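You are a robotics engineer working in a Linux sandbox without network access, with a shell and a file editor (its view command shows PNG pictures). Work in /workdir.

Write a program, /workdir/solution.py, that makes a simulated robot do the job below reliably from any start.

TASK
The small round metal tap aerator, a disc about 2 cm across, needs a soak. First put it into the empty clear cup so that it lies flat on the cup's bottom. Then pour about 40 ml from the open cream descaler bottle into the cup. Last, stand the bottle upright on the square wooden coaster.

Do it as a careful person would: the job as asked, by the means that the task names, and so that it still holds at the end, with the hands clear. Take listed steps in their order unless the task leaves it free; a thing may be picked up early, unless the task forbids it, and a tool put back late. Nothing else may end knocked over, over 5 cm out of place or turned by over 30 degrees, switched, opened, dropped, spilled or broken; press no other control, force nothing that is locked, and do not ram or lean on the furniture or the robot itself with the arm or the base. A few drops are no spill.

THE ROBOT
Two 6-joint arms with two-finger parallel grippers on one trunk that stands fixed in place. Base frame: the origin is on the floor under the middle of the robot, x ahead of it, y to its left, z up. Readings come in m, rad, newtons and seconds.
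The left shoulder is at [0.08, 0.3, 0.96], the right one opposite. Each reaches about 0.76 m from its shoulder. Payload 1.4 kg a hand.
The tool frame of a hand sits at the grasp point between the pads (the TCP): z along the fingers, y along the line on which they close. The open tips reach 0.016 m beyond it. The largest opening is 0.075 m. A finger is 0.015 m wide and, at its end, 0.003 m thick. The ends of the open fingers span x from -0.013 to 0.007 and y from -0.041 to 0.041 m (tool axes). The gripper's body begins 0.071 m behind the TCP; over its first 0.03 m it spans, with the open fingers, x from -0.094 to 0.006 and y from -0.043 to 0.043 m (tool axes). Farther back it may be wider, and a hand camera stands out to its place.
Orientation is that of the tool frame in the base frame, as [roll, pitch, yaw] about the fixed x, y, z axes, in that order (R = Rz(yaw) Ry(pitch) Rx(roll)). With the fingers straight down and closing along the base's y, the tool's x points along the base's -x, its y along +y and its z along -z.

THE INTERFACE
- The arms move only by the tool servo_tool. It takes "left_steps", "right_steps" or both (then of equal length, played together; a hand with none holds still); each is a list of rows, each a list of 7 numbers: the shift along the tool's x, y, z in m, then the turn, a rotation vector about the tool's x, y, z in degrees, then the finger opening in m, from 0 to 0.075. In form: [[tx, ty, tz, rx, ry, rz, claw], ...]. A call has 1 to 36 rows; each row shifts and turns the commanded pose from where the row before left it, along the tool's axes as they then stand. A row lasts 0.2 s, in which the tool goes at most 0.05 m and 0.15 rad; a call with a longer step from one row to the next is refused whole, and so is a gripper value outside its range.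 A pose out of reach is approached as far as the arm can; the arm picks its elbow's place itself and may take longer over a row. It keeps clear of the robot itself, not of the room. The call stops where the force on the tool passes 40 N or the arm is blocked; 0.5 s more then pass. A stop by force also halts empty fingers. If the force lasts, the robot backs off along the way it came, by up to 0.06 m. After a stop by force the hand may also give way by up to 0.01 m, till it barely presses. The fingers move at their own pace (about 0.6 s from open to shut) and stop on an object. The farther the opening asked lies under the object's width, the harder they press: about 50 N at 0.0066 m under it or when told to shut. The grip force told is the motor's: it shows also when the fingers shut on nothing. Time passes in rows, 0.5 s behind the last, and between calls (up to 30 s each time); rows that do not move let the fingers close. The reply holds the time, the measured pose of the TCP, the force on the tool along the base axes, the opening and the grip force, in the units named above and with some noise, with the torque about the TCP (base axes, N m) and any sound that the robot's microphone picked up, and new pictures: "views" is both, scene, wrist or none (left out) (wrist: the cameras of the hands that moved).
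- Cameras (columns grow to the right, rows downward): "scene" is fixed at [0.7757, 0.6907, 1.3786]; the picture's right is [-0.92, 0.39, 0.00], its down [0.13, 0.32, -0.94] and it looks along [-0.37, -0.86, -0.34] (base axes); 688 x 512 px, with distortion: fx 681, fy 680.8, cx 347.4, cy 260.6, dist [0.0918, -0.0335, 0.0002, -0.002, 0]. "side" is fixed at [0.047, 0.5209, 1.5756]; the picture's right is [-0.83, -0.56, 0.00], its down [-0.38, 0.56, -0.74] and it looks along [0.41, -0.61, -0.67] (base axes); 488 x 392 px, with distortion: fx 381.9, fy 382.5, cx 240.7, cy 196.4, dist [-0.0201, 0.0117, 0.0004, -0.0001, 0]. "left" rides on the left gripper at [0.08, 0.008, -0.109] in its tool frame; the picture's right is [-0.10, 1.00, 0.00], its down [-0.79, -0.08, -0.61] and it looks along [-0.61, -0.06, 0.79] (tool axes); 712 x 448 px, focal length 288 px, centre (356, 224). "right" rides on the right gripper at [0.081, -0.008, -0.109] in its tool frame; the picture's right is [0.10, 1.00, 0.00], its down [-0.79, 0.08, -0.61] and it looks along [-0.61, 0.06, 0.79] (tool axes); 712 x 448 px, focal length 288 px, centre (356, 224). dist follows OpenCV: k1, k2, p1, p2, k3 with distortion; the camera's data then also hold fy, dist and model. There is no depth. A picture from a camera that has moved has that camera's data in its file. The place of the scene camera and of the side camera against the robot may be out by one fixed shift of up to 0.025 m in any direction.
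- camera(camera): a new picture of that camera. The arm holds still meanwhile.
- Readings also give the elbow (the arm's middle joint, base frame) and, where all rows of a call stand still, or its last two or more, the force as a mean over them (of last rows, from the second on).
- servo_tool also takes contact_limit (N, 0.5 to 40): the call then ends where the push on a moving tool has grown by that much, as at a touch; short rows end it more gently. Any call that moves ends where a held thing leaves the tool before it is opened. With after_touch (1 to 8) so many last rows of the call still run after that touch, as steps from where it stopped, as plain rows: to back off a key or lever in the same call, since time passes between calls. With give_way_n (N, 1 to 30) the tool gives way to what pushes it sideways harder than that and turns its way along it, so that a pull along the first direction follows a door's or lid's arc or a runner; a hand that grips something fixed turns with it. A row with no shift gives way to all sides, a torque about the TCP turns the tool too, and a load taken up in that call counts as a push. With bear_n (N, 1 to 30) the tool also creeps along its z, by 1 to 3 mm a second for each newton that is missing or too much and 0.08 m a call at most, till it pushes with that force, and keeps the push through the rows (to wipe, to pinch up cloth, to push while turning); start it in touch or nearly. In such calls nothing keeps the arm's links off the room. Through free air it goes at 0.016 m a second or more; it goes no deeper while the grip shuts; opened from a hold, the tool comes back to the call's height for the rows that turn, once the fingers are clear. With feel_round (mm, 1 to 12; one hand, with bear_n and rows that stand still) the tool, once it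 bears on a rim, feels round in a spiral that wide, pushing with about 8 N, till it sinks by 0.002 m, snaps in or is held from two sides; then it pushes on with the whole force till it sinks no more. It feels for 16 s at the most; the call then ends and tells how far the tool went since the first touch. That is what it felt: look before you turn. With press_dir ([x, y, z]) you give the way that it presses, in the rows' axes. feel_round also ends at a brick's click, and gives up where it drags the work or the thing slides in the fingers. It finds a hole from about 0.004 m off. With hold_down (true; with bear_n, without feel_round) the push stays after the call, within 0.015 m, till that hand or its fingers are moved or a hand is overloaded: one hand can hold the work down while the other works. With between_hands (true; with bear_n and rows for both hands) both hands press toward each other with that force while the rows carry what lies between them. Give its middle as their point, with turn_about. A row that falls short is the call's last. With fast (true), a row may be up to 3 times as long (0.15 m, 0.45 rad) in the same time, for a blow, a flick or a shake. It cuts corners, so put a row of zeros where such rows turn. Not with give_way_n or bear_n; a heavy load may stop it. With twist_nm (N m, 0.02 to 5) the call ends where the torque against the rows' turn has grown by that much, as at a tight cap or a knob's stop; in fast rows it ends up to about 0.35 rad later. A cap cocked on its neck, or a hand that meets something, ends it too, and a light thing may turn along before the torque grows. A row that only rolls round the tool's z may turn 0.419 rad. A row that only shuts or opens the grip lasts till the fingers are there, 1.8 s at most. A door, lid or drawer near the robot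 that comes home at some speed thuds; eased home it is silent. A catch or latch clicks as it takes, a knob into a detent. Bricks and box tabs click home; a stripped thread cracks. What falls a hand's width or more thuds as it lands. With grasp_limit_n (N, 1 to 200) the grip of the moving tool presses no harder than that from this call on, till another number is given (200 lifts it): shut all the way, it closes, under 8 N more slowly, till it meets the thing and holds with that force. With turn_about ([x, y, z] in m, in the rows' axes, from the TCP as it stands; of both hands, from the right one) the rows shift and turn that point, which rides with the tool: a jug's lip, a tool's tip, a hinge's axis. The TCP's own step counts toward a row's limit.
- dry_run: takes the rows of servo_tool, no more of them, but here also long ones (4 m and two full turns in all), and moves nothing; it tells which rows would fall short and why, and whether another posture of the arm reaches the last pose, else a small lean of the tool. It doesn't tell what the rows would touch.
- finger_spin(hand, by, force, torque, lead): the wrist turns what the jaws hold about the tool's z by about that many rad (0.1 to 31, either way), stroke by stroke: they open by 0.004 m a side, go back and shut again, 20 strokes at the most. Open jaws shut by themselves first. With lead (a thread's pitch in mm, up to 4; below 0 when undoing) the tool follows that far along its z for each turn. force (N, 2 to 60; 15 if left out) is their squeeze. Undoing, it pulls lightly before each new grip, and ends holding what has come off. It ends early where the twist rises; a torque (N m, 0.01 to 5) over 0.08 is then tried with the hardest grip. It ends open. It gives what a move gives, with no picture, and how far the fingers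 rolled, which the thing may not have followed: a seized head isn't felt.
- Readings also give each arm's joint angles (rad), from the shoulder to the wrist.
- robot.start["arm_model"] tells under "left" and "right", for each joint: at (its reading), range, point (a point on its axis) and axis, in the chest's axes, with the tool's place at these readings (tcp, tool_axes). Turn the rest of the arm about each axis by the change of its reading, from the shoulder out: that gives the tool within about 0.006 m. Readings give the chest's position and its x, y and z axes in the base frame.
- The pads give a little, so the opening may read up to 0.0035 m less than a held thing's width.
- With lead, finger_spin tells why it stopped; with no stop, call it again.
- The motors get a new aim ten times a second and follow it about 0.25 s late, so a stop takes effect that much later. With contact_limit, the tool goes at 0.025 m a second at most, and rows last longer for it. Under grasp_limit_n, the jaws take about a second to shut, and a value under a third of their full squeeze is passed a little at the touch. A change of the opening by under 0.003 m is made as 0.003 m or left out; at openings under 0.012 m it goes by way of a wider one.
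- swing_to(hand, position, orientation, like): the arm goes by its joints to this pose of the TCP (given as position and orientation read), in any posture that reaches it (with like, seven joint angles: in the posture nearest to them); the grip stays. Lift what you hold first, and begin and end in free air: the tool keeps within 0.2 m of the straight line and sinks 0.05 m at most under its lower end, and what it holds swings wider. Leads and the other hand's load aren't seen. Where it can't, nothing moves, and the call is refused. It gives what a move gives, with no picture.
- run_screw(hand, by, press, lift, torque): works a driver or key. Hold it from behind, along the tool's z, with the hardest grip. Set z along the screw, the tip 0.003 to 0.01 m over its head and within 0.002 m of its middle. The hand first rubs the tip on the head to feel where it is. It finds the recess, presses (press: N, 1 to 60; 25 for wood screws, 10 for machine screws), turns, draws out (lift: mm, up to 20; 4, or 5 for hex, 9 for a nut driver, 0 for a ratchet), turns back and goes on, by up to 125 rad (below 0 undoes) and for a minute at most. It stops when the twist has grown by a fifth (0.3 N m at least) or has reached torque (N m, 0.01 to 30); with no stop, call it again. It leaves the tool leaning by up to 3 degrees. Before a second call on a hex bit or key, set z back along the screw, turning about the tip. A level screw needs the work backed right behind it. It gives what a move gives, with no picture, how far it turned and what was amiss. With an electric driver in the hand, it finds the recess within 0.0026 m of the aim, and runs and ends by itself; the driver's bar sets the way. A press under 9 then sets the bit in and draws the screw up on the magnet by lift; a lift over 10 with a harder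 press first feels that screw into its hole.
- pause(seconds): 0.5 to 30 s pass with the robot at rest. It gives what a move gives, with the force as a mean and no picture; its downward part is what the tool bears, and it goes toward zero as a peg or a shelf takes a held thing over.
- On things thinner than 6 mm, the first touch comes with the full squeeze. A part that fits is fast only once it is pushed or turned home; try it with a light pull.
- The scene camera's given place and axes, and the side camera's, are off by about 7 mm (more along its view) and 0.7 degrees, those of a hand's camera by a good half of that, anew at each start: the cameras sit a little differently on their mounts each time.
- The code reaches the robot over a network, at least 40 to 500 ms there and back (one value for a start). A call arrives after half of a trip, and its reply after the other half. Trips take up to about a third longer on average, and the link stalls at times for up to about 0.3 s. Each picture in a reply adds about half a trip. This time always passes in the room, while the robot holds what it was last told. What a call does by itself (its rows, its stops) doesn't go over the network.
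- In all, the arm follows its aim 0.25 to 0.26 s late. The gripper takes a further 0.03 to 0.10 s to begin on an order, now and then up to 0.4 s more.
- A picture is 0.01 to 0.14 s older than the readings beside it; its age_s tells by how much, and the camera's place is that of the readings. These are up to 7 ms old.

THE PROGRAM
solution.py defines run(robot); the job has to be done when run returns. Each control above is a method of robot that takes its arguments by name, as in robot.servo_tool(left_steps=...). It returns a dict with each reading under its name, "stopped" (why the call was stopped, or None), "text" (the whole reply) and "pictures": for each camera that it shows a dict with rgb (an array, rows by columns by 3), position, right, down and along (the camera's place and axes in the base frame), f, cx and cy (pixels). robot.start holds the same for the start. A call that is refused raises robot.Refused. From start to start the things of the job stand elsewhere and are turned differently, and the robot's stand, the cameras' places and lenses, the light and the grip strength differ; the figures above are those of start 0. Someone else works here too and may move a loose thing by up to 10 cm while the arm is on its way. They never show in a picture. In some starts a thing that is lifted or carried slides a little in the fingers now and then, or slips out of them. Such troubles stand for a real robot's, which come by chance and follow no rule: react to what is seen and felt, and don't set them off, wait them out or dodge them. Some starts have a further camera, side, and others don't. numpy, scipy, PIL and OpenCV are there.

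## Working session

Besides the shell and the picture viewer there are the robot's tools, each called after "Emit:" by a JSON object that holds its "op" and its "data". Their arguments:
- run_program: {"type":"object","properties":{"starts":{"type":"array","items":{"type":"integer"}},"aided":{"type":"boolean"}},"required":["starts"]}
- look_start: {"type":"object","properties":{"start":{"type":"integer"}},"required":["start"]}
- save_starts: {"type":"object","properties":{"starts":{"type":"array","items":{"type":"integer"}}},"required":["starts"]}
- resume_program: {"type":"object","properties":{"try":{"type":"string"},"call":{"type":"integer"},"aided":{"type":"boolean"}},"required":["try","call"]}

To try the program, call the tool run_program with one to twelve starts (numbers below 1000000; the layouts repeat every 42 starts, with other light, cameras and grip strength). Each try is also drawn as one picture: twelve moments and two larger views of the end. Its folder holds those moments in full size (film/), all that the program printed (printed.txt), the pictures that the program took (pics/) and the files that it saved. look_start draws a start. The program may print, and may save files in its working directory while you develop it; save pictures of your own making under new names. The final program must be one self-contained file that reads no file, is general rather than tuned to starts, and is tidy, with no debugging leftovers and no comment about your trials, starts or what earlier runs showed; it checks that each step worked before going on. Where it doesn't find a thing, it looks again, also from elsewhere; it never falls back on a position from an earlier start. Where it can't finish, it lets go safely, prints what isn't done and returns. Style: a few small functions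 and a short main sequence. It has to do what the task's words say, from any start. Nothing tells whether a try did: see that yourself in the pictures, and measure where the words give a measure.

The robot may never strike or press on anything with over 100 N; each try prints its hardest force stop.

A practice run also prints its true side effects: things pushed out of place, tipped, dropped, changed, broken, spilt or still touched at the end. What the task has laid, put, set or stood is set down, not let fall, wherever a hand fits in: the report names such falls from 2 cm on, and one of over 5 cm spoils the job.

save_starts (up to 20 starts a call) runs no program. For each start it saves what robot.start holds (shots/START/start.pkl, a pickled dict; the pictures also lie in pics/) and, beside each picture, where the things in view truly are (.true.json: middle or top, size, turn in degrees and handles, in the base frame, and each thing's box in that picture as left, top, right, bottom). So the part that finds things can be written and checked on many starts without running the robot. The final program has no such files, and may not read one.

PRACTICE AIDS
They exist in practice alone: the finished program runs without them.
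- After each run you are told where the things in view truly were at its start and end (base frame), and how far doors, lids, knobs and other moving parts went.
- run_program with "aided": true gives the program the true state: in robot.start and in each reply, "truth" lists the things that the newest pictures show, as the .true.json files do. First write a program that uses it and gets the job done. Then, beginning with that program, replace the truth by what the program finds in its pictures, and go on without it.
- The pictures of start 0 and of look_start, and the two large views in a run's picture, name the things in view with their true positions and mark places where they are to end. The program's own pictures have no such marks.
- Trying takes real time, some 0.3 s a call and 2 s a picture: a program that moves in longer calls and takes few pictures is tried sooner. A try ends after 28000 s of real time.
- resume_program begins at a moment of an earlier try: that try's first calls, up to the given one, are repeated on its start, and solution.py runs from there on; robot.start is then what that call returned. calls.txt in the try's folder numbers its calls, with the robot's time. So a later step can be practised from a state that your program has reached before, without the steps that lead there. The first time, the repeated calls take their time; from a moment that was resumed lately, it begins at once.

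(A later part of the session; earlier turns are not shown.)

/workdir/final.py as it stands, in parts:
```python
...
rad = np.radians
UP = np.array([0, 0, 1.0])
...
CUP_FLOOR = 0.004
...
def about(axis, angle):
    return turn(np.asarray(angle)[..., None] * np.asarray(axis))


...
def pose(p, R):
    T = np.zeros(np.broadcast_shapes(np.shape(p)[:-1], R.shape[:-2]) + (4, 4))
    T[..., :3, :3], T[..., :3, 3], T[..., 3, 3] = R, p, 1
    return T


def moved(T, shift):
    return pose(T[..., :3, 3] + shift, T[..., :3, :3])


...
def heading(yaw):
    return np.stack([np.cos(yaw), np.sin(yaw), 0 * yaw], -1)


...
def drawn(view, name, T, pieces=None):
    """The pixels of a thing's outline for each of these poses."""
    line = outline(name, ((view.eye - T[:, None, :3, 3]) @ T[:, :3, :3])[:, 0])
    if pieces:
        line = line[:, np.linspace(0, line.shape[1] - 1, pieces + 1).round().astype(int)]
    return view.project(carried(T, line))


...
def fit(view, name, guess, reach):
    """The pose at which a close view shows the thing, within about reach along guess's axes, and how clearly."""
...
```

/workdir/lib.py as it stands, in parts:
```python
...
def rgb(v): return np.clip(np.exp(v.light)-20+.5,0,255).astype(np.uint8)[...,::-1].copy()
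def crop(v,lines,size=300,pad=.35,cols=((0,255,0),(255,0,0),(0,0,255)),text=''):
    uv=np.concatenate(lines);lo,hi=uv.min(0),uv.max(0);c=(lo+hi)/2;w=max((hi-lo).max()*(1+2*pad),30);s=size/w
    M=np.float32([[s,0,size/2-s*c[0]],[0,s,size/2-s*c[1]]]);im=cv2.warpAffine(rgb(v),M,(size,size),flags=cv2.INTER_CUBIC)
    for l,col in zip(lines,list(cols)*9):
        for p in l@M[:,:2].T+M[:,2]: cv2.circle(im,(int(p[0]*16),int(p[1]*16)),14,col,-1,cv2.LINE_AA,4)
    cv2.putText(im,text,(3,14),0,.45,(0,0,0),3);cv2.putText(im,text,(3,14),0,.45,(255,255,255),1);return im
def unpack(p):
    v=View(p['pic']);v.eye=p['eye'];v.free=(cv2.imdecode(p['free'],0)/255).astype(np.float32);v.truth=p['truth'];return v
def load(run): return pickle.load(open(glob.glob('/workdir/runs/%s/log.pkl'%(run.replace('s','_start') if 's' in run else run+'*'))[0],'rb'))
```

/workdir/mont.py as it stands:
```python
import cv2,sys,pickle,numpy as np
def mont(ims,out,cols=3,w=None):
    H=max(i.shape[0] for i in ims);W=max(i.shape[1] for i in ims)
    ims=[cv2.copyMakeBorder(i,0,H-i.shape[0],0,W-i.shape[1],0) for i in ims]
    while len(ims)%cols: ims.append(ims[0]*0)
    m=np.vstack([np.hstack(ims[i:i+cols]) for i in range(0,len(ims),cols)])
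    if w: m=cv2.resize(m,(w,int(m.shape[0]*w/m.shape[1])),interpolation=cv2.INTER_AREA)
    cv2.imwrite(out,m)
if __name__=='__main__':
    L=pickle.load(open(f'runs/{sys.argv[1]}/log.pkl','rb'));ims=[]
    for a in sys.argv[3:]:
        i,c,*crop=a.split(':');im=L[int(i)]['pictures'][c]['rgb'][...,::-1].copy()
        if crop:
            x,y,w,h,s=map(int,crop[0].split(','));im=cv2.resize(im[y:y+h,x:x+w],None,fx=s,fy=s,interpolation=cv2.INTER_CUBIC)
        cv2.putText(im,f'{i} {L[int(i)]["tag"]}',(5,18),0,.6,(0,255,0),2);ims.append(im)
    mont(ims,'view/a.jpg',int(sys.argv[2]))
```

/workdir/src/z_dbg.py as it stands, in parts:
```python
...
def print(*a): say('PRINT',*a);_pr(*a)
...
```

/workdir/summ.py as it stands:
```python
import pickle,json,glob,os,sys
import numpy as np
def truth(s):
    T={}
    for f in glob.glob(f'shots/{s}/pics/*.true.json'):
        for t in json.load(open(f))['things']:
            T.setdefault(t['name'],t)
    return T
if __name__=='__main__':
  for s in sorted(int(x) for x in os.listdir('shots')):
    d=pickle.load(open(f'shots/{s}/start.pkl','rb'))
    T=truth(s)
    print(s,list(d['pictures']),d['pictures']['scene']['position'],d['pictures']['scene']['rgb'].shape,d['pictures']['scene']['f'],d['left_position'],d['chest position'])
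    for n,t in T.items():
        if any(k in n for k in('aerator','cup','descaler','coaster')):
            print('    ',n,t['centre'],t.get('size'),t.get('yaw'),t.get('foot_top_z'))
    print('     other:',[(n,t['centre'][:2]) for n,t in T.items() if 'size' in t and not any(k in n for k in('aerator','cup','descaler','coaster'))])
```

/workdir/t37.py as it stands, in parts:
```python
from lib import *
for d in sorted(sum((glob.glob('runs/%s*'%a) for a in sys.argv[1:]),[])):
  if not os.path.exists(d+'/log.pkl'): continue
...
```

```bash
cd /workdir && cat t24.py; python3 t24.py 2>&1 | tail -50 | cut -c1-160; sed -n '/^def run(robot):/,$p' runs/015_start4/solution.py | sed -n '16,60p'
```

```text
from lib import *
for d in sorted(glob.glob('runs/01[2-4]*')):
    L=pickle.load(open(d+'/log.pkl','rb'));F=[e for e in L if e['kind']=='fit']
    for a,b in zip(F,F[1:]):
        if a['name']=='cup' and b['name']=='aerator':
            t,u=a['view']['truth']['aerator'],b['view']['truth']['aerator'];c=b['view']['truth']['cup']
            print(d,'slant',t['tilt'],'end',u['tilt'],((np.array(u['centre'])-c['centre'])*1e3).round())
print(u)
from summ import truth
D=[]
for s in range(32):
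    T=truth(s);c=np.array(T['dosing cup']['centre']);D.append(min(np.hypot(*(c-shoulder(k))[:2]) for k in(1,-1)))
print(np.sort(D).round(2))
runs/012_start1 slant 1 end 0 [  2.   4. -20.]
runs/013_start1 slant 3 end 90 [ 10.   2. -16.]
runs/013_start13 slant 0 end 0 [  4.   5. -20.]
runs/013_start3 slant 4 end 0 [  3.  -4. -20.]
runs/013_start4 slant 1 end 0 [ -3.  -6. -20.]
runs/014_start16 slant 12 end 90 [-12.   4. -16.]
runs/014_start4 slant 1 end 0 [  4.   1. -20.]
runs/014_start5 slant 1 end 0 [  1.  -6. -20.]
runs/014_start8 slant 7 end 90 [ -7.  -5. -16.]
{'name': 'tap aerator', 'centre': [0.701, 0.15, 0.914], 'size': [0.022, 0.021, 0.012], 'yaw': -149.0, 'tilt': 90, 'foot_top_z': [0.901, 0.928]}
[0.45 0.46 0.47 0.48 0.48 0.49 0.49 0.5  0.51 0.52 0.52 0.53 0.54 0.54 0.55 0.58 0.59 0.59 0.6  0.61 0.61 0.61 0.63 0.63 0.63 0.64 0.66 0.66 0.67 0.69 0.71 0.72
    job = Job(robot)
    get_ready(job); survey(job)
    plan = plan_insertion(job.places); side = plan.side; arm = job.arms[side]
    spots = free_spots(job.places, 'aerator')
    spot = max(spots, key=lambda s: min(gap(s[None], np.array([.01]), obstacles(job.places,'aerator')),.09) - 3*max(abs(np.hypot(*(s-shoulder(side))[:2])-.56)-.03,0))
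    say('spot', spot)
    cases = [(.052,0),(.052,8),(.052,14),(.052,-8),(.03,8)]
    for k in range(25):
        h, slant = cases[k % len(cases)]
        job.places['aerator'] = tfoot('aerator')*[1,1,0]+BENCH*UP
        take_, risks = holds(side, job.places['aerator'], PINCH, obstacles(job.places,'aerator'))
        i = (risks + .02*abs(PINCH.tilts-45)).argmin()
        if risks[i] > 1.05: say('unreachable'); return
        take(job,'aerator',PINCH,Plan(0,side,take_[i],None))
        R = aim(bearing(side,spot), rad(PINCH.tilts[i]+slant))
        T = pose(spot+(h+.006+DROOP)*UP - R@(arm.grip@[0,0,.006,1])[:3], R)
        arm.follow([moved(arm.pose,.04*UP),T],.015,.06); arm.settle(T,.004)
        arm.look(); a = dict(TRUTH['aerator'])
        let_go(arm, arm.width+.008)
        arm.follow([moved(arm.pose,-.03*heading(bearing(side,spot)))]); arm.look(); robot.camera(camera='scene'); b = TRUTH['aerator']
        say('DROP', h, slant, 'true', a['centre'][2], a['tilt'], '->', b['tilt'], mm(np.array(b['centre'])-a['centre']), b.get('yaw'))
        for n in range(4):
            if 30 < TRUTH['aerator']['tilt'] < 150:
                p = np.array(TRUTH['aerator']['centre']); w = heading(bearing(side,p)+np.pi/2*n+np.pi/4*(n>1))
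                if p[2] < .89: return
                R = aim(bearing(side,p), rad(40)); p = p+(.006+.016+DROOP)*UP-.006*heading(bearing(side,p))
                arm.set_fingers(0); arm.bias=np.zeros(3)
                arm.follow([moved(arm.pose,.03*UP),pose(p-.035*w+.04*UP,R)]); arm.settle(pose(p-.035*w,R)); arm.follow([pose(p+.01*w,R)],.02)
                arm.follow([pose(p+.05*UP-.03*heading(bearing(side,p)),R)]); arm.look(); robot.camera(camera='scene'); say('swept',TRUTH['aerator']['tilt'],TRUTH['aerator']['centre'])
        if 30 < TRUTH['aerator']['tilt'] < 150: return


# ================= development only: logging =================
import pickle, traceback
np.set_printoptions(suppress=True, precision=4, linewidth=200)
KEY={'aerator':'tap aerator','cup':'dosing cup','bottle':'descaler bottle','coaster':'split wooden coaster','pad':'paint pad','sprayer':'pressure sprayer','cap':'descaler cap'}
LOG=[];TRUTH={};STATE={'n':0,'t':0};_OUT=open('out.txt','w')
def say(*a): _OUT.write('%3d %5.1f '%(STATE['n'],STATE['t'])+' '.join(map(str,a))+'\n');_OUT.flush()
def mm(v): return (np.asarray(v)*1e3).round(1)
class Spy:
    def __init__(s,r): s.r=r;s.start=r.start;s.Refused=r.Refused;s.note(r.start)
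    def note(s,r):
        STATE['t']=r.get('t',STATE['t'])
        for t in r.get('truth',[]):
            for k,n in KEY.items():
```

```bash
cd /workdir && grep -h "DROP\|swept" runs/015_start*/out.txt | cut -c10-120 | sort -k2,2 -k6,6n | awk '{print}' | head -60; python3 - <<'E'
from lib import *
L=load('021s12');v=unpack(L[1]['view']);w=unpack(L[2]['view']);M=load('019s2');u=unpack(M[5]['view'])
sc=[e for e in load('019s12') if e['kind']=='survey'][0]['views']
mont([rgb(v),rgb(w),rgb(u),cv2.resize(rgb(unpack(sc[4])),(602,448))],'view/a.jpg',2)
E
```

```text
 swept 0 [0.582, 0.146, 0.906]
 DROP 0.03 8 true 0.937 5 -> 0 [  6.  -2. -31.] -125.0
 DROP 0.03 8 true 0.94 5 -> 0 [  0.   0. -34.] -147.0
 DROP 0.03 8 true 0.94 5 -> 0 [  5.  -4. -34.] -151.0
 DROP 0.03 8 true 0.94 6 -> 0 [  7.  -5. -34.] -148.0
 DROP 0.03 8 true 0.94 6 -> 90 [ 15.  -2. -30.] -94.0
 DROP 0.03 8 true 0.941 6 -> 0 [  0.   1. -35.] -125.0
 DROP 0.052 0 true 0.957 2 -> 0 [  0.   0. -51.] -125.0
 DROP 0.052 0 true 0.959 2 -> 0 [  1.  -1. -53.] -148.0
 DROP 0.052 0 true 0.961 2 -> 0 [  1.   0. -55.] -125.0
 DROP 0.052 0 true 0.961 2 -> 0 [ -1.   0. -55.] -123.0
 DROP 0.052 0 true 0.963 2 -> 0 [  0.   0. -57.] -148.0
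 DROP 0.052 0 true 0.962 3 -> 0 [  0.   2. -56.] 61.0
 DROP 0.052 0 true 0.963 3 -> 0 [  0.   0. -57.] -129.0
 DROP 0.052 8 true 0.961 4 -> 0 [  0.   0. -55.] 97.0
 DROP 0.052 8 true 0.963 4 -> 0 [ 15.  -4. -57.] -124.0
 DROP 0.052 8 true 0.959 5 -> 0 [  2.  -1. -53.] -126.0
 DROP 0.052 8 true 0.962 5 -> 0 [  0.   0. -56.] -148.0
 DROP 0.052 8 true 0.962 5 -> 0 [ -2.   1. -56.] -124.0
 DROP 0.052 8 true 0.963 5 -> 0 [ 16.  -3. -57.] -149.0
 DROP 0.052 8 true 0.968 5 -> 0 [  0.   0. -62.] -93.0
 DROP 0.052 -8 true 0.957 10 -> 0 [ -3.   1. -51.] -150.0
 DROP 0.052 -8 true 0.962 10 -> 0 [  2.   0. -56.] -125.0
 DROP 0.052 -8 true 0.962 10 -> 0 [ -8.   3. -56.] -145.0
 DROP 0.052 -8 true 0.963 10 -> 0 [-10.   1. -57.] -131.0
 DROP 0.052 -8 true 0.966 10 -> 0 [-13.   5. -60.] 164.0
 DROP 0.052 -8 true 0.963 11 -> 0 [  1.   0. -57.] -125.0
 DROP 0.052 -8 true 0.964 11 -> 90 [ 10.  -3. -54.] -106.0
 DROP 0.052 14 true 0.955 11 -> 0 [  0.   2. -49.] -134.0
 DROP 0.052 14 true 0.955 11 -> 0 [  5.  -1. -49.] -147.0
 DROP 0.052 14 true 0.958 11 -> 0 [ -2.   1. -52.] -125.0
 DROP 0.052 14 true 0.962 11 -> 90 [-10.   0. -52.] -106.0
 DROP 0.052 14 true 0.963 11 -> 0 [  2.  -1. -57.] 133.0
 DROP 0.052 14 true 0.963 11 -> 0 [  8.  -5. -57.] -59.0
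 DROP 0.052 14 true 0.963 11 -> 0 [ -2.   0. -57.] -124.0
 swept 90 [0.59, 0.154, 0.91]
 swept 90 [0.59, 0.154, 0.91]
 swept 90 [0.594, 0.147, 0.91]
 swept 90 [0.599, 0.166, 0.91]
 swept 90 [0.604, 0.071, 0.91]
 swept 90 [0.604, 0.071, 0.91]
 swept 90 [0.61, 0.086, 0.91]
 swept 90 [0.61, 0.086, 0.91]
```

View /workdir/view/a.jpg

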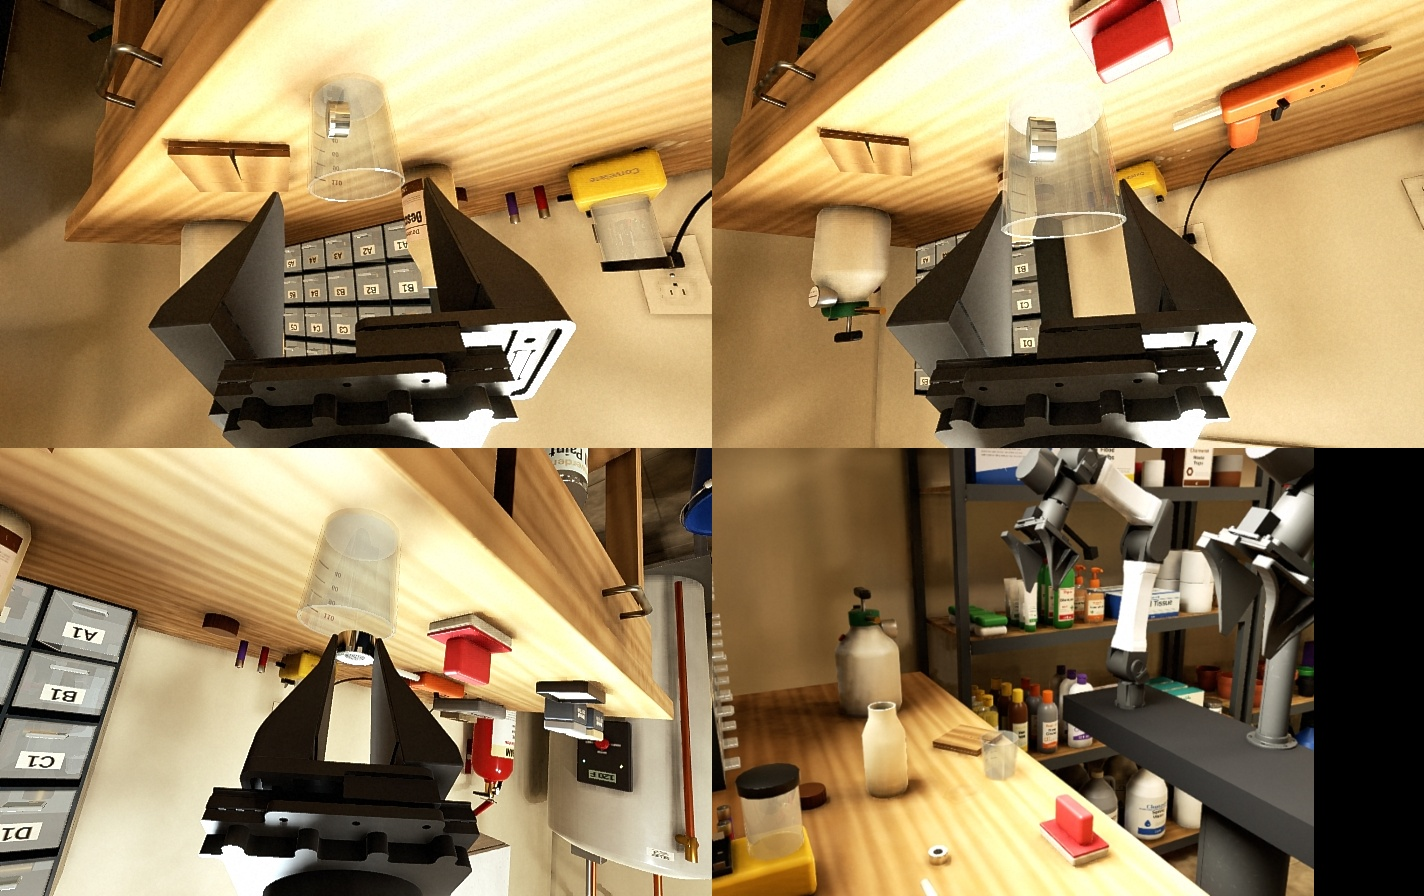

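```bash
cd /workdir && cat > t38.py <<'E'
from lib import *
def on_edge(view,cup):
    middle=(cup@[0,0,CUP_FLOOR+.0107,1])[:3];toward=np.arctan2(*(view.eye-middle)[1::-1])
    G=[pose(middle-.006*heading(y),cup[:3,:3]@about(UP,y)@about([0,1,0],np.pi/2)) for y in toward+rad(np.arange(-75,76,30))]
    return max((fit(view,'aerator',g,(.005,.022,.022)) for g in G),key=lambda f:f[1])
ims=[]
for d in sorted(sum((glob.glob('runs/%s*'%a) for a in sys.argv[1:]),[])):
  if not os.path.exists(d+'/log.pkl'): continue
  L=pickle.load(open(d+'/log.pkl','rb'));F=[e for e in L if e['kind']=='fit']
  for k in range(3,len(F)):
    if F[k]['name']=='aerator' and F[k-1]['name']=='cup':
        v=unpack(F[k]['view']);t0=time.time();cup,cc=fit(v,'cup',F[k-1]['T'],.015);T,c=on_edge(v,cup);Tf,cf=fit(v,'aerator',moved(cup,CUP_FLOOR*UP),(.02,.02,.005));t=v.truth
        print(d[5:],t['aerator']['tilt'],'cup %.2f flat %.2f edge %.2f'%(cc,cf,c),((T@[0,0,.006,1]-cup[:,3])[:3]*1e3).round(),'true',(np.subtract(t['aerator']['centre'],t['cup']['centre'])*1e3+[0,0,30]).round(),'axis',T[:3,2].round(2),'%.0fs'%(time.time()-t0))
        ims.append(crop(v,[drawn(v,'aerator',T[None])[0],drawn(v,'aerator',Tf[None])[0]],size=200,pad=.3,text='%s %.1f %.1f'%(d[5:].replace('_start','s'),cf,c)))
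mont(ims,'view/a.jpg',8)
E
python3 t38.py 012 013 014 019
```

```text
012_start1 0 cup 1.99 flat 2.49 edge 1.25 [  4. -14.  14.] true [ 2.  4. 10.] axis [ 0.14 -0.99  0.  ] 1s
013_start1 90 cup 1.82 flat 0.78 edge 1.44 [  7. -16.  14.] true [10.  2. 14.] axis [ 0.2  -0.98 -0.08] 1s
013_start13 0 cup 1.46 flat 3.03 edge 1.55 [ 4.  4. 16.] true [ 4.  5. 10.] axis [-0.77 -0.61  0.19] 1s
013_start3 0 cup 1.47 flat 2.99 edge 1.53 [-4. -1. 13.] true [ 3. -4. 10.] axis [-0.94  0.27 -0.22] 1s
013_start4 0 cup 1.23 flat 2.79 edge 1.17 [-8. -3. 14.] true [-3. -6. 10.] axis [-0.77  0.64 -0.03] 1s
014_start16 90 cup 1.86 flat 0.89 edge 1.82 [-7.  2. 12.] true [-12.   4.  14.] axis [-1.    0.02  0.01] 1s
014_start4 0 cup 1.30 flat 2.75 edge 1.41 [-1.  3. 15.] true [ 4.  1. 10.] axis [-0.95  0.27  0.14] 1s
014_start5 0 cup 1.28 flat 2.94 edge 1.75 [-4. -4. 14.] true [ 1. -6. 10.] axis [-0.79  0.6   0.1 ] 1s
014_start8 90 cup 1.51 flat 0.77 edge 1.28 [-5. -7. 14.] true [-7. -5. 14.] axis [-0.48  0.88 -0.03] 1s
019_start0 0 cup 1.91 flat 2.61 edge 1.27 [-0. 12. 15.] true [ 4.  9. 10.] axis [-0.96  0.28  0.09] 1s
019_start10 0 cup 2.25 flat 2.52 edge 1.22 [-2.  1. 15.] true [ 3.  7. 10.] axis [-0.95 -0.31  0.05] 1s
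019_start11 0 cup 3.02 flat 1.59 edge 1.74 [-12. -16.  15.] true [ 3.  0. 10.] axis [-0.77 -0.64 -0.09] 1s
019_start12 90 cup 1.92 flat 0.97 edge 1.89 [-6. -5. 16.] true [-6. -5. 14.] axis [-0.78 -0.63  0.  ] 1s
019_start2 90 cup 1.67 flat 0.91 edge 1.91 [ 4.  3. 16.] true [ 7.  8. 14.] axis [-0.67 -0.75 -0.02] 1s
019_start7 0 cup 1.88 flat 2.90 edge 1.35 [-3.  4. 14.] true [ 1. -1. 10.] axis [-0.53  0.84  0.08] 1s
019_start9 180 cup 2.12 flat 2.81 edge 0.96 [-16.   7.  12.] true [-7.  6. 10.] axis [-0.75  0.67  0.02] 1s
```

View /workdir/view/a.jpg

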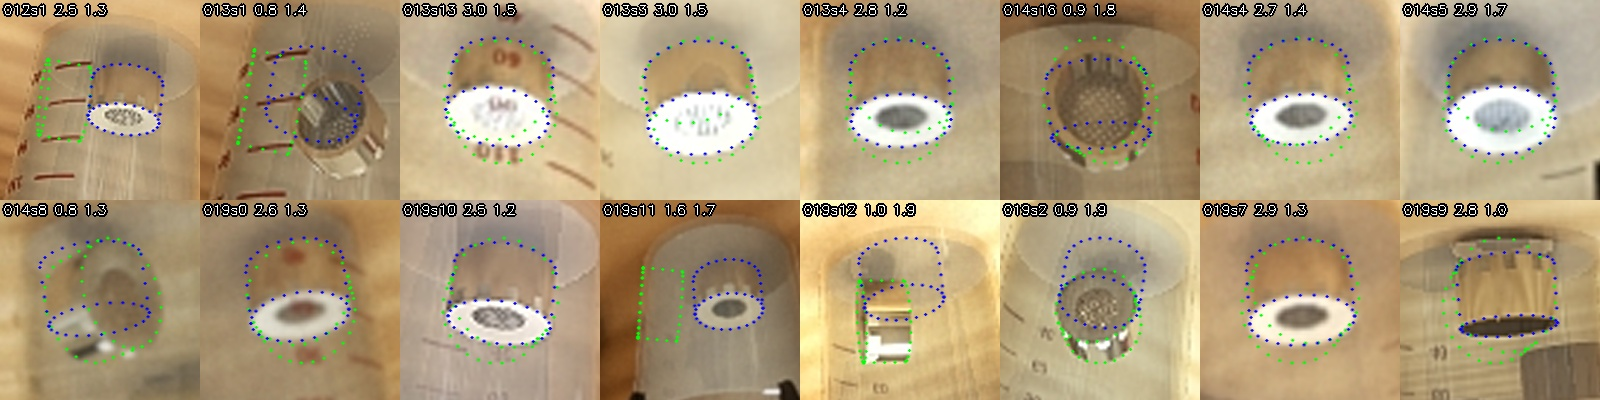

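```bash
cd /workdir; ls; ls src; cat build.sh; cat src/a_geo.py src/b_plan.py
```

```text
__pycache__
arm1.py
build.sh
core.py
ed.py
exp1.py
exp2.py
exp3.py
exp4.py
exp5.py
exp6.py
exp7.py
final.py
kin.py
lib.py
lib0.py
model.py
mont.py
pics
runs
setw.py
shots
solution.py
src
start0
summ.py
surveys.pkl
t1.py
t10.py
t11.py
t12.py
t13.py
t14.py
t15.py
t16.py
t17.py
t18.py
t19.py
t2.py
t20.py
t21.py
t22.py
t23.py
t24.py
t25.py
t26.py
t27.py
t28.py
t29.py
t3.py
t30.py
t31.py
t32.py
t33.py
t34.py
t35.py
t36.py
t37.py
t38.py
t4.py
t5.py
t6.py
t7.py
t8.py
t9.py
view
vis0.py
a_geo.py
b_plan.py
c_vis.py
d_arm.py
e_find.py
f_job.py
y_aid.py
z_dbg.py
#!/bin/bash
cd /workdir; cat src/[a-f]_*.py > final.py
if [ "$1" = final ]; then cp final.py solution.py; else cat final.py $(ls src/y_aid.py 2>/dev/null) src/z_dbg.py > solution.py; fi
python3 -m py_compile solution.py && wc -l final.py
"""Put the aerator into the cup, pour 40 ml of descaler over it and stand the bottle on the coaster."""
from collections import namedtuple
from itertools import product

import cv2
import numpy as np
from scipy import ndimage
from scipy.optimize import least_squares
from scipy.spatial.transform import Rotation

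rad = np.radians
UP = np.array([0, 0, 1.0])
BENCH = 0.9
OPEN = 0.075
CUP_FLOOR = 0.004
DOSE = 40


class Setback(Exception):
    """A step did not work as planned."""


# ---------------------------------------------------------------- geometry

def turn(vector):
    vector = np.array(vector, float)
    return Rotation.from_rotvec(vector.reshape(-1, 3)).as_matrix().reshape(vector.shape[:-1] + (3, 3))


def about(axis, angle):
    return turn(np.asarray(angle)[..., None] * np.asarray(axis))


def rotation_vector(R):
    return Rotation.from_matrix(R).as_rotvec()


def pose(p, R):
    T = np.zeros(np.broadcast_shapes(np.shape(p)[:-1], R.shape[:-2]) + (4, 4))
    T[..., :3, :3], T[..., :3, 3], T[..., 3, 3] = R, p, 1
    return T


def moved(T, shift):
    return pose(T[..., :3, 3] + shift, T[..., :3, :3])


def carried(T, points):
    return points @ np.swapaxes(T[..., :3, :3], -1, -2) + T[..., None, :3, 3]


def heading(yaw):
    return np.stack([np.cos(yaw), np.sin(yaw), 0 * yaw], -1)


def aim(yaw, tilt):
    """Tool axes with the fingers tilted from straight down toward the given heading."""
    return about(UP, yaw) @ about([0, 1, 0], np.pi - np.asarray(tilt))


def between(A, B, count):
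    """Evenly spaced poses after A, up to B."""
    part = np.arange(1, count + 1)[:, None] / count
    swing = rotation_vector(A[:3, :3].T @ B[:3, :3])
    return pose(A[:3, 3] + part * (B - A)[:3, 3], A[:3, :3] @ turn(part * swing))


def shoulder(side):
    return np.array([0.06, 0.3 * side, 0.96])


def bearing(side, p):
    return np.arctan2(*(p - shoulder(side))[1::-1])


# ---------------------------------------------------------------- the arm's reach and bulk

UPPER_ARM, FOREARM = 0.264, 0.2522
JOINT_LOW = np.array([-2.5, -1.5, -1.0, -1.536, -1.536, -2.06])
JOINT_HIGH = np.array([2.5, 2.05, 3.05, 1.536, 1.536, 2.06])
# Balls (x, y, z, radius) in tool axes; a finger's y counts from its pad.
FINGER = np.array([[-3, 1, 8, 8], [-8, 2, -12, 11], [-6, 8, -38, 13], [-32, 6, -38, 14],
                   [-70, 8, -58, 17], [-15, 12, -60, 17]]) / 1000
HAND = np.array([[80, 0, -109, 18], [45, 0, -120, 12], [-15, 25, -85, 24], [-15, -25, -85, 24],
                 [-73, 25, -85, 24], [-73, -25, -85, 24], [-44, 0, -130, 40], [-44, 0, -180, 45],
                 [-85, 0, -170, 40]]) / 1000


def posture(T, side):
    """Joint angles for tool poses, the span from shoulder to wrist, and points along the arm."""
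    R = T[..., :3, :3]
    centre = T[..., :3, 3] - R @ [0.044, 0, 0.1663] - shoulder(side)
    yaw = np.arctan2(centre[..., 1], centre[..., 0])
    M = about(UP, -yaw) @ R
    pitch = np.arctan2(M[..., 0, 2], M[..., 2, 2]) % (2 * np.pi)
    out = np.hypot(centre[..., 0], centre[..., 1]) - 0.02 - 0.074 * np.sin(pitch)
    up = centre[..., 2] - 0.074 * np.cos(pitch)
    span = np.hypot(out, up)
    bend = np.arccos(np.clip((span ** 2 - UPPER_ARM ** 2 - FOREARM ** 2) / (2 * UPPER_ARM * FOREARM), -1, 1))
    lean = np.arctan2(out, up) - np.arctan2(FOREARM * np.sin(bend), UPPER_ARM + FOREARM * np.cos(bend))
    joints = np.stack([yaw, lean, bend + 0.24, pitch - lean - bend - 0.24, np.arcsin(M[..., 1, 2].clip(-1, 1)),
                       np.arctan2(M[..., 1, 0], M[..., 1, 1])], -1)
    part = np.linspace(0, 1, 5)
    radial = 0.02 + np.multiply.outer(UPPER_ARM * np.sin(lean), 1 - part) + np.multiply.outer(out, part)
    height = np.multiply.outer(UPPER_ARM * np.cos(lean), 1 - part) + np.multiply.outer(up, part)
    return joints, span, shoulder(side) + radial[..., None] * heading(yaw)[..., None, :] + height[..., None] * UP


def bulk(T, side, opening, load=()):
    """Centres and radii of balls that stand for the hand (its camera first), its load and the forearm."""
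    finger = FINGER + [0, opening / 2, 0, 0]
    balls = np.vstack([HAND, finger, finger * [1, -1, 1, 1], np.reshape(load, (-1, 4))])
    return np.concatenate([carried(T, balls[:, :3]), posture(T, side)[2]], -2), np.r_[balls[:, 3], [0.042] * 5]


def gap(centres, radii, posts):
    """The least room between balls and upright posts (x, y, radius, bottom, top); height counts double."""
    x, y, z = np.moveaxis(centres[..., None, :], -1, 0)
    aside = np.hypot(x - posts[:, 0], y - posts[:, 1]) - posts[:, 2] - radii[:, None]
    above = 2 * (np.maximum(z - posts[:, 4], posts[:, 3] - z) - radii[:, None])
    return np.maximum(aside, above).min((-1, -2))


def risk(T, side, posts, opening=OPEN, load=()):
    """How near tool poses come to a collision or to the arm's limits: 0 is at ease, from 1 on it can't be done."""
    joints, span, _ = posture(T, side)
    centres, radii = bulk(T, side, opening, load)
    return np.max([1 - gap(centres, radii, posts) / 0.035,
                   1 - (centres[..., 0, 2] - BENCH - 0.014) / 0.02,
                   1 - np.minimum(joints - JOINT_LOW, JOINT_HIGH - joints).min(-1) / 0.15,
                   (span - 0.48) / 0.036, 0 * span], 0)


# ---------------------------------------------------------------- planning

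# The room that each thing takes, as posts (radius, bottom, top) over its foot.
ROOM = {'aerator': [(0.011, 0, 0.012)], 'cup': [(0.03, 0, 0.06)], 'bottle': [(0.03, 0, 0.105), (0.019, 0, 0.13)],
        'coaster': [(0.055, 0, 0.012)], 'cap': [(0.021, 0, 0.02)],
        'pad': [(0.033, 0, 0.012), (0.019, 0, 0.055)], 'pad end': [(0.033, 0, 0.012), (0.019, 0, 0.055)],
        'sprayer': [(0.062, 0, 0.17), (0.035, 0, 0.26), (0.11, 0.19, 0.21)]}
# Ways to hold a thing: tilts of the fingers, the TCP's height over the foot and its distance short of the axis.
Hold = namedtuple('Hold', 'tilts height short opening squeeze width')
PINCH = Hold(np.arange(20, 56, 2.5), 0.019, 0.007, 0.045, 20, 0.0205)
OVER_CUP = Hold(np.arange(20, 73, 2.5), 0.066, 0.005, 0.03, 20, 0.0205)
NECK = Hold(np.arange(60, 97, 4), 0.122, 0.006, 0.065, 40, 0.037)
BODY = Hold(np.arange(62, 79, 4), np.array([0.06, 0.061, 0.067, 0.075, 0.084]), 0.002, OPEN, 40, 0.0585)
RIM = Hold(np.arange(42, 67, 4), np.array([0.046] * 5 + [0.05, 0.056]), 0.002, OPEN, 10, 0.055)
RELAY = {'aerator': PINCH, 'bottle': NECK}
YAWS = rad(np.arange(-60, 61, 7.5))
Plan = namedtuple('Plan', 'risk side take put')
Pour = namedtuple('Pour', 'risk yaw swing poses')


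def obstacles(places, *without):
    trunk = [0, 0, 0.1, 0, 1.0]
    return np.array([trunk] + [[*p[:2], r, p[2] + low, p[2] + high] for name, p in places.items()
                               if name not in without for r, low, high in ROOM[name]])


def as_posts(centres, radii):
    z = centres[..., 2]
    return np.stack([centres[..., 0], centres[..., 1], radii + 0 * z, z - radii, z + radii], -1).reshape(-1, 5)


def backed_off(T, distance=0.07):
    return moved(T, -distance * T[..., :3, 2])


def load_balls(name, grip):
    radius, heights = {'aerator': (0.011, [0.006]), 'cup': (0.03, [0.025]), 'bottle': (0.03, [0.025, 0.06, 0.1])}[name]
    return [[*(grip @ [0, 0, z, 1])[:3], radius] for z in heights]


def target_in(cup, side):
    """The point of the cup to aim at: its middle, or a little nearer where the arm is at full stretch."""
    distance = np.hypot(*(cup - shoulder(side))[:2])
    return cup - np.interp(distance, [0.67, 0.71], [0, 0.008]) * heading(bearing(side, cup))


def blindness(T, target, posts, parts=(0.15, 0.9)):
    """How near the posts come to (these parts of) the lines of sight from hands at T to the target; 1 is a touch."""
    eye, part = carried(T, HAND[:1, :3]), np.linspace(*parts, 8)
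    return 1 - gap(eye + part[:, None] * (target - eye), 0.012 * part, posts) / 0.02


def holds(side, foot, hold, posts):
    """For each tilt, the best tool pose to hold a thing that stands at foot, and the risk of going there."""
    yaws = bearing(side, foot) + YAWS
    T = pose(foot + np.reshape(hold.height, (-1, 1, 1)) * UP - hold.short * heading(yaws),
             aim(yaws, rad(hold.tilts)[:, None]))
    way = np.stack([backed_off(T, distance) for distance in (0, 0.035, 0.07)])
    risks = np.maximum(risk(way, side, posts, hold.opening), 0.8 * blindness(way, foot + 0.008 * UP, posts))
    risks = risks.max(0) + 0.1 * YAWS ** 2
    return T[np.arange(len(T)), risks.argmin(1)], risks.min(1)


def pour_poses(cup, grip, yaw, swing, tips):
    """Tool poses that tip the bottle, held at grip in tool axes, toward yaw + swing with its lip over the cup."""
    way = heading(yaw + swing)
    tipped = about(np.cross(UP, way), rad(tips))
    height = np.interp(tips, [0, 30, 55, 65, 75, 85], [0.17, 0.14, 0.106, 0.098, 0.092, 0.09])
    lip = cup + height[..., None] * UP - np.interp(tips, [0, 30, 55], [0.075, 0.045, 0.012])[..., None] * way
    foot = lip - (tipped @ (0.017 * way + 0.13 * UP)[..., None])[..., 0]
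    return pose(foot, tipped @ about(UP, yaw)) @ np.linalg.inv(grip)


def grip_on(thing, T):
    """The pose of a round thing in the axes of the tool at T, spun so that its x points away from the hand."""
    grip = np.linalg.inv(T) @ thing
    return grip @ pose(0 * UP, about(UP, np.arctan2(grip[2, 1], grip[2, 0])))


def pours(places, side, grip):
    """Ways to tip the held bottle, best first; the more it tips forward, the farther the stream is from the fingers."""
    cup = target_in(places['cup'], side)
    yaw, swing = np.array(list(product(bearing(side, cup) + YAWS, rad([-70, -60, -50, 50, 60, 70])))).T
    T = pour_poses(cup, grip, yaw, swing, np.array([0, 30, 55, 75, 95.0])[:, None])
    risks = risk(T, side, obstacles(places, 'cup', 'bottle', 'aerator'), 0.06, load_balls('bottle', grip)).max(0)
    risks += 0.4 * (abs(swing) - rad(50)) + 0.02 * abs(yaw - bearing(side, cup))
    return [Pour(risks[i], yaw[i], swing[i], T[2:, i]) for i in risks.argsort()]


def plan_carry(places, name, hold, goal, *without):
    """The best hand and poses to take a thing and stand it at goal."""
    plans = []
    for side in (1, -1):
        take, taking = holds(side, places[name], hold, obstacles(places, name))
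        put, putting = holds(side, goal, hold, obstacles(places, name, *without))
        risks = np.maximum(taking, putting)
        best = (risks + 0.002 * hold.tilts).argmin()
        plans.append(Plan(risks[best], side, take[best], put[best]))
    return min(plans, key=lambda plan: plan.risk)


def plan_setting(places, side, name, grip, goal, *without):
    """The best pose to stand a held thing at goal."""
    T = pose(goal, about(UP, bearing(side, goal) + YAWS)) @ np.linalg.inv(grip)
    way = np.stack([T, moved(T, 0.03 * UP), backed_off(T)])
    risks = risk(way, side, obstacles(places, name, *without)).max(0) + 0.1 * YAWS ** 2
    return Plan(risks.min(), side, None, T[risks.argmin()])


def plan_insertion(places):
    """The best hand and poses to take the aerator and let it go, nearly level, in the cup."""
    plans = []
    for side in (1, -1):
        take, taking = holds(side, places['aerator'], PINCH, obstacles(places, 'aerator'))
        put, putting = holds(side, target_in(places['cup'], side), OVER_CUP, obstacles(places, 'aerator', 'cup'))
        slant = abs(OVER_CUP.tilts - PINCH.tilts[:, None] - 2.5)  # the hand sags a little more in the air
        risks = (taking[:, None] ** 3 + putting ** 3 + 0.3 * np.tanh(slant / 6) ** 2 + (slant / 25) ** 3) ** (1 / 3)
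        i, j = np.unravel_index((risks + 0.01 * abs(PINCH.tilts - 30)[:, None]).argmin(), risks.shape)
        plans.append(Plan(risks[i, j], side, take[i], put[j]))
    return min(plans, key=lambda plan: plan.risk)


def plan_pouring(places):
    """The best hand and pose to take the bottle for the pour, and if it can, to stand it on the coaster."""
    plans = []
    for side in (1, -1):
        take, taking = holds(side, places['bottle'], BODY, obstacles(places, 'bottle'))
        put, putting = holds(side, places['coaster'] + 0.012 * UP, BODY, obstacles(places, 'bottle', 'coaster'))
        for i in np.flatnonzero(taking < 1.2):
            pouring = pours(places, side, grip_on(pose(places['bottle'], np.eye(3)), take[i]))[0].risk
            total = (taking[i] ** 3 + pouring ** 3 + min(putting[i], 0.7) ** 3 + 0.05 * abs(i - 1.5) ** 2) ** (1 / 3)
            plans.append(Plan(total, side, take[i], put[i]))
    return min(plans, key=lambda plan: plan.risk, default=Plan(3, 0, None, None))


def plan_standing(places, hold=BODY):
    return plan_carry(places, 'bottle', hold, places['coaster'] + 0.012 * UP, 'coaster')


def free_spots(places, name):
    """Places on the bare bench among the known things, well clear of each."""
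    hull = cv2.convexHull(np.float32([p[:2] for p in places.values()]))
    spots = np.array([[x, y, BENCH] for x, y in product(np.arange(0.36, 0.8, 0.03), np.arange(-0.36, 0.36, 0.03))
                      if cv2.pointPolygonTest(hull, (x, y), True) > 0])
    return spots[gap(spots[:, None], np.array([ROOM[name][0][0]]), obstacles(places, name)) > 0.03]


def plan_relay(places, stages):
    """The aerator's or bottle's move to a free spot that most eases the stages, or None if none is worth it."""
    def trouble(layout):
        return sum(min(stage(layout).risk, 3) ** 3 for stage in stages)

    best, least = None, trouble(places) - 0.4
    for name in set(RELAY) & set(places):
        carries = [(plan_carry(places, name, RELAY[name], spot), spot) for spot in free_spots(places, name)[::2]]
        for plan, spot in carries:
            cost = plan.risk ** 3 / 2 + np.linalg.norm(spot - places[name]) / 2
            if plan.risk < 1.05 and cost < least:
                cost += trouble({**places, name: spot})
                if cost < least:
                    best, least = (name, spot, plan), cost
    return best


def plan_watch(places, side, name, other, load=()):
    """A pose, clear of the other arm, from which this hand's camera sees a thing past its shut fingers and load."""
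    tilt, lift, askance = (42, 0.07, 0.55) if load else (48, 0.03, 0.45)
    way, aside, distance = np.array(list(product(bearing(side, places[name]) + np.arange(-1.2, 1.3, 0.15),
                                                 [-askance, askance], [0.2, 0.24, 0.28, 0.33, 0.4]))).T
    eye = places[name] - distance[:, None] * heading(way) + (lift + 0.33 * distance[:, None]) * UP
    R = aim(way + aside, rad(tilt))
    T = pose(eye - R @ HAND[0, :3], R)
    things, middle = obstacles(places, name), places[name] + 0.4 * ROOM[name][0][2] * UP
    risks = np.max([risk(T, side, obstacles(places), 0, load), 1.5 - gap(*bulk(T, side, 0), other) / 0.06,
                    blindness(T, middle, np.vstack([other, things]), (0.2, 0.85)),
                    0.55 * blindness(T, middle, things, (1.1, 1.4)).clip(max=1)], 0)
    risks = risks ** 2 + 2.5 * abs(distance - 0.2 - 0.04 * bool(load))
    return Plan(risks.min(), side, None, T[risks.argmin()])


def plan_watched_pour(places, side, grip):
    """The pour and the other hand's place to watch it from that go best together."""
    load = load_balls('bottle', grip)
    pairs = [(pour, plan_watch(places, -side, 'cup', as_posts(*bulk(pour.poses, side, 0.06, load))))
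             for pour in pours(places, side, grip)[:50]]
    return min(pairs, key=lambda pair: pair[0].risk ** 2 + pair[0].risk / 3 + pair[1].risk)


def plan_way(start, goal, side, posts, opening, load):
    """Poses to pass from start to goal: each end is raised and drawn back as far as is best."""
    def detours(T):
        back = -heading(bearing(side, T[:3, 3]))
        return [moved(T, up * UP + far * back) for up, far in product([0, 0.04, 0.09, 0.15], [0, 0.06, 0.14])]

    def cost(A, B):
        risks = risk(between(A, B, 12), side, posts, opening, load)
        return (risks ** 4).mean() + risks.max() ** 4 + np.linalg.norm((B - A)[:3, 3])

    outs = [(cost(start, A), A) for A in detours(start)]
    ins = [(cost(goal, B), B) for B in detours(goal)]
    _, A, B = min(((a + b + cost(A, B), A, B) for (a, A), (b, B) in product(outs, ins)), key=lambda way: way[0])
    return [A, B, goal]
```

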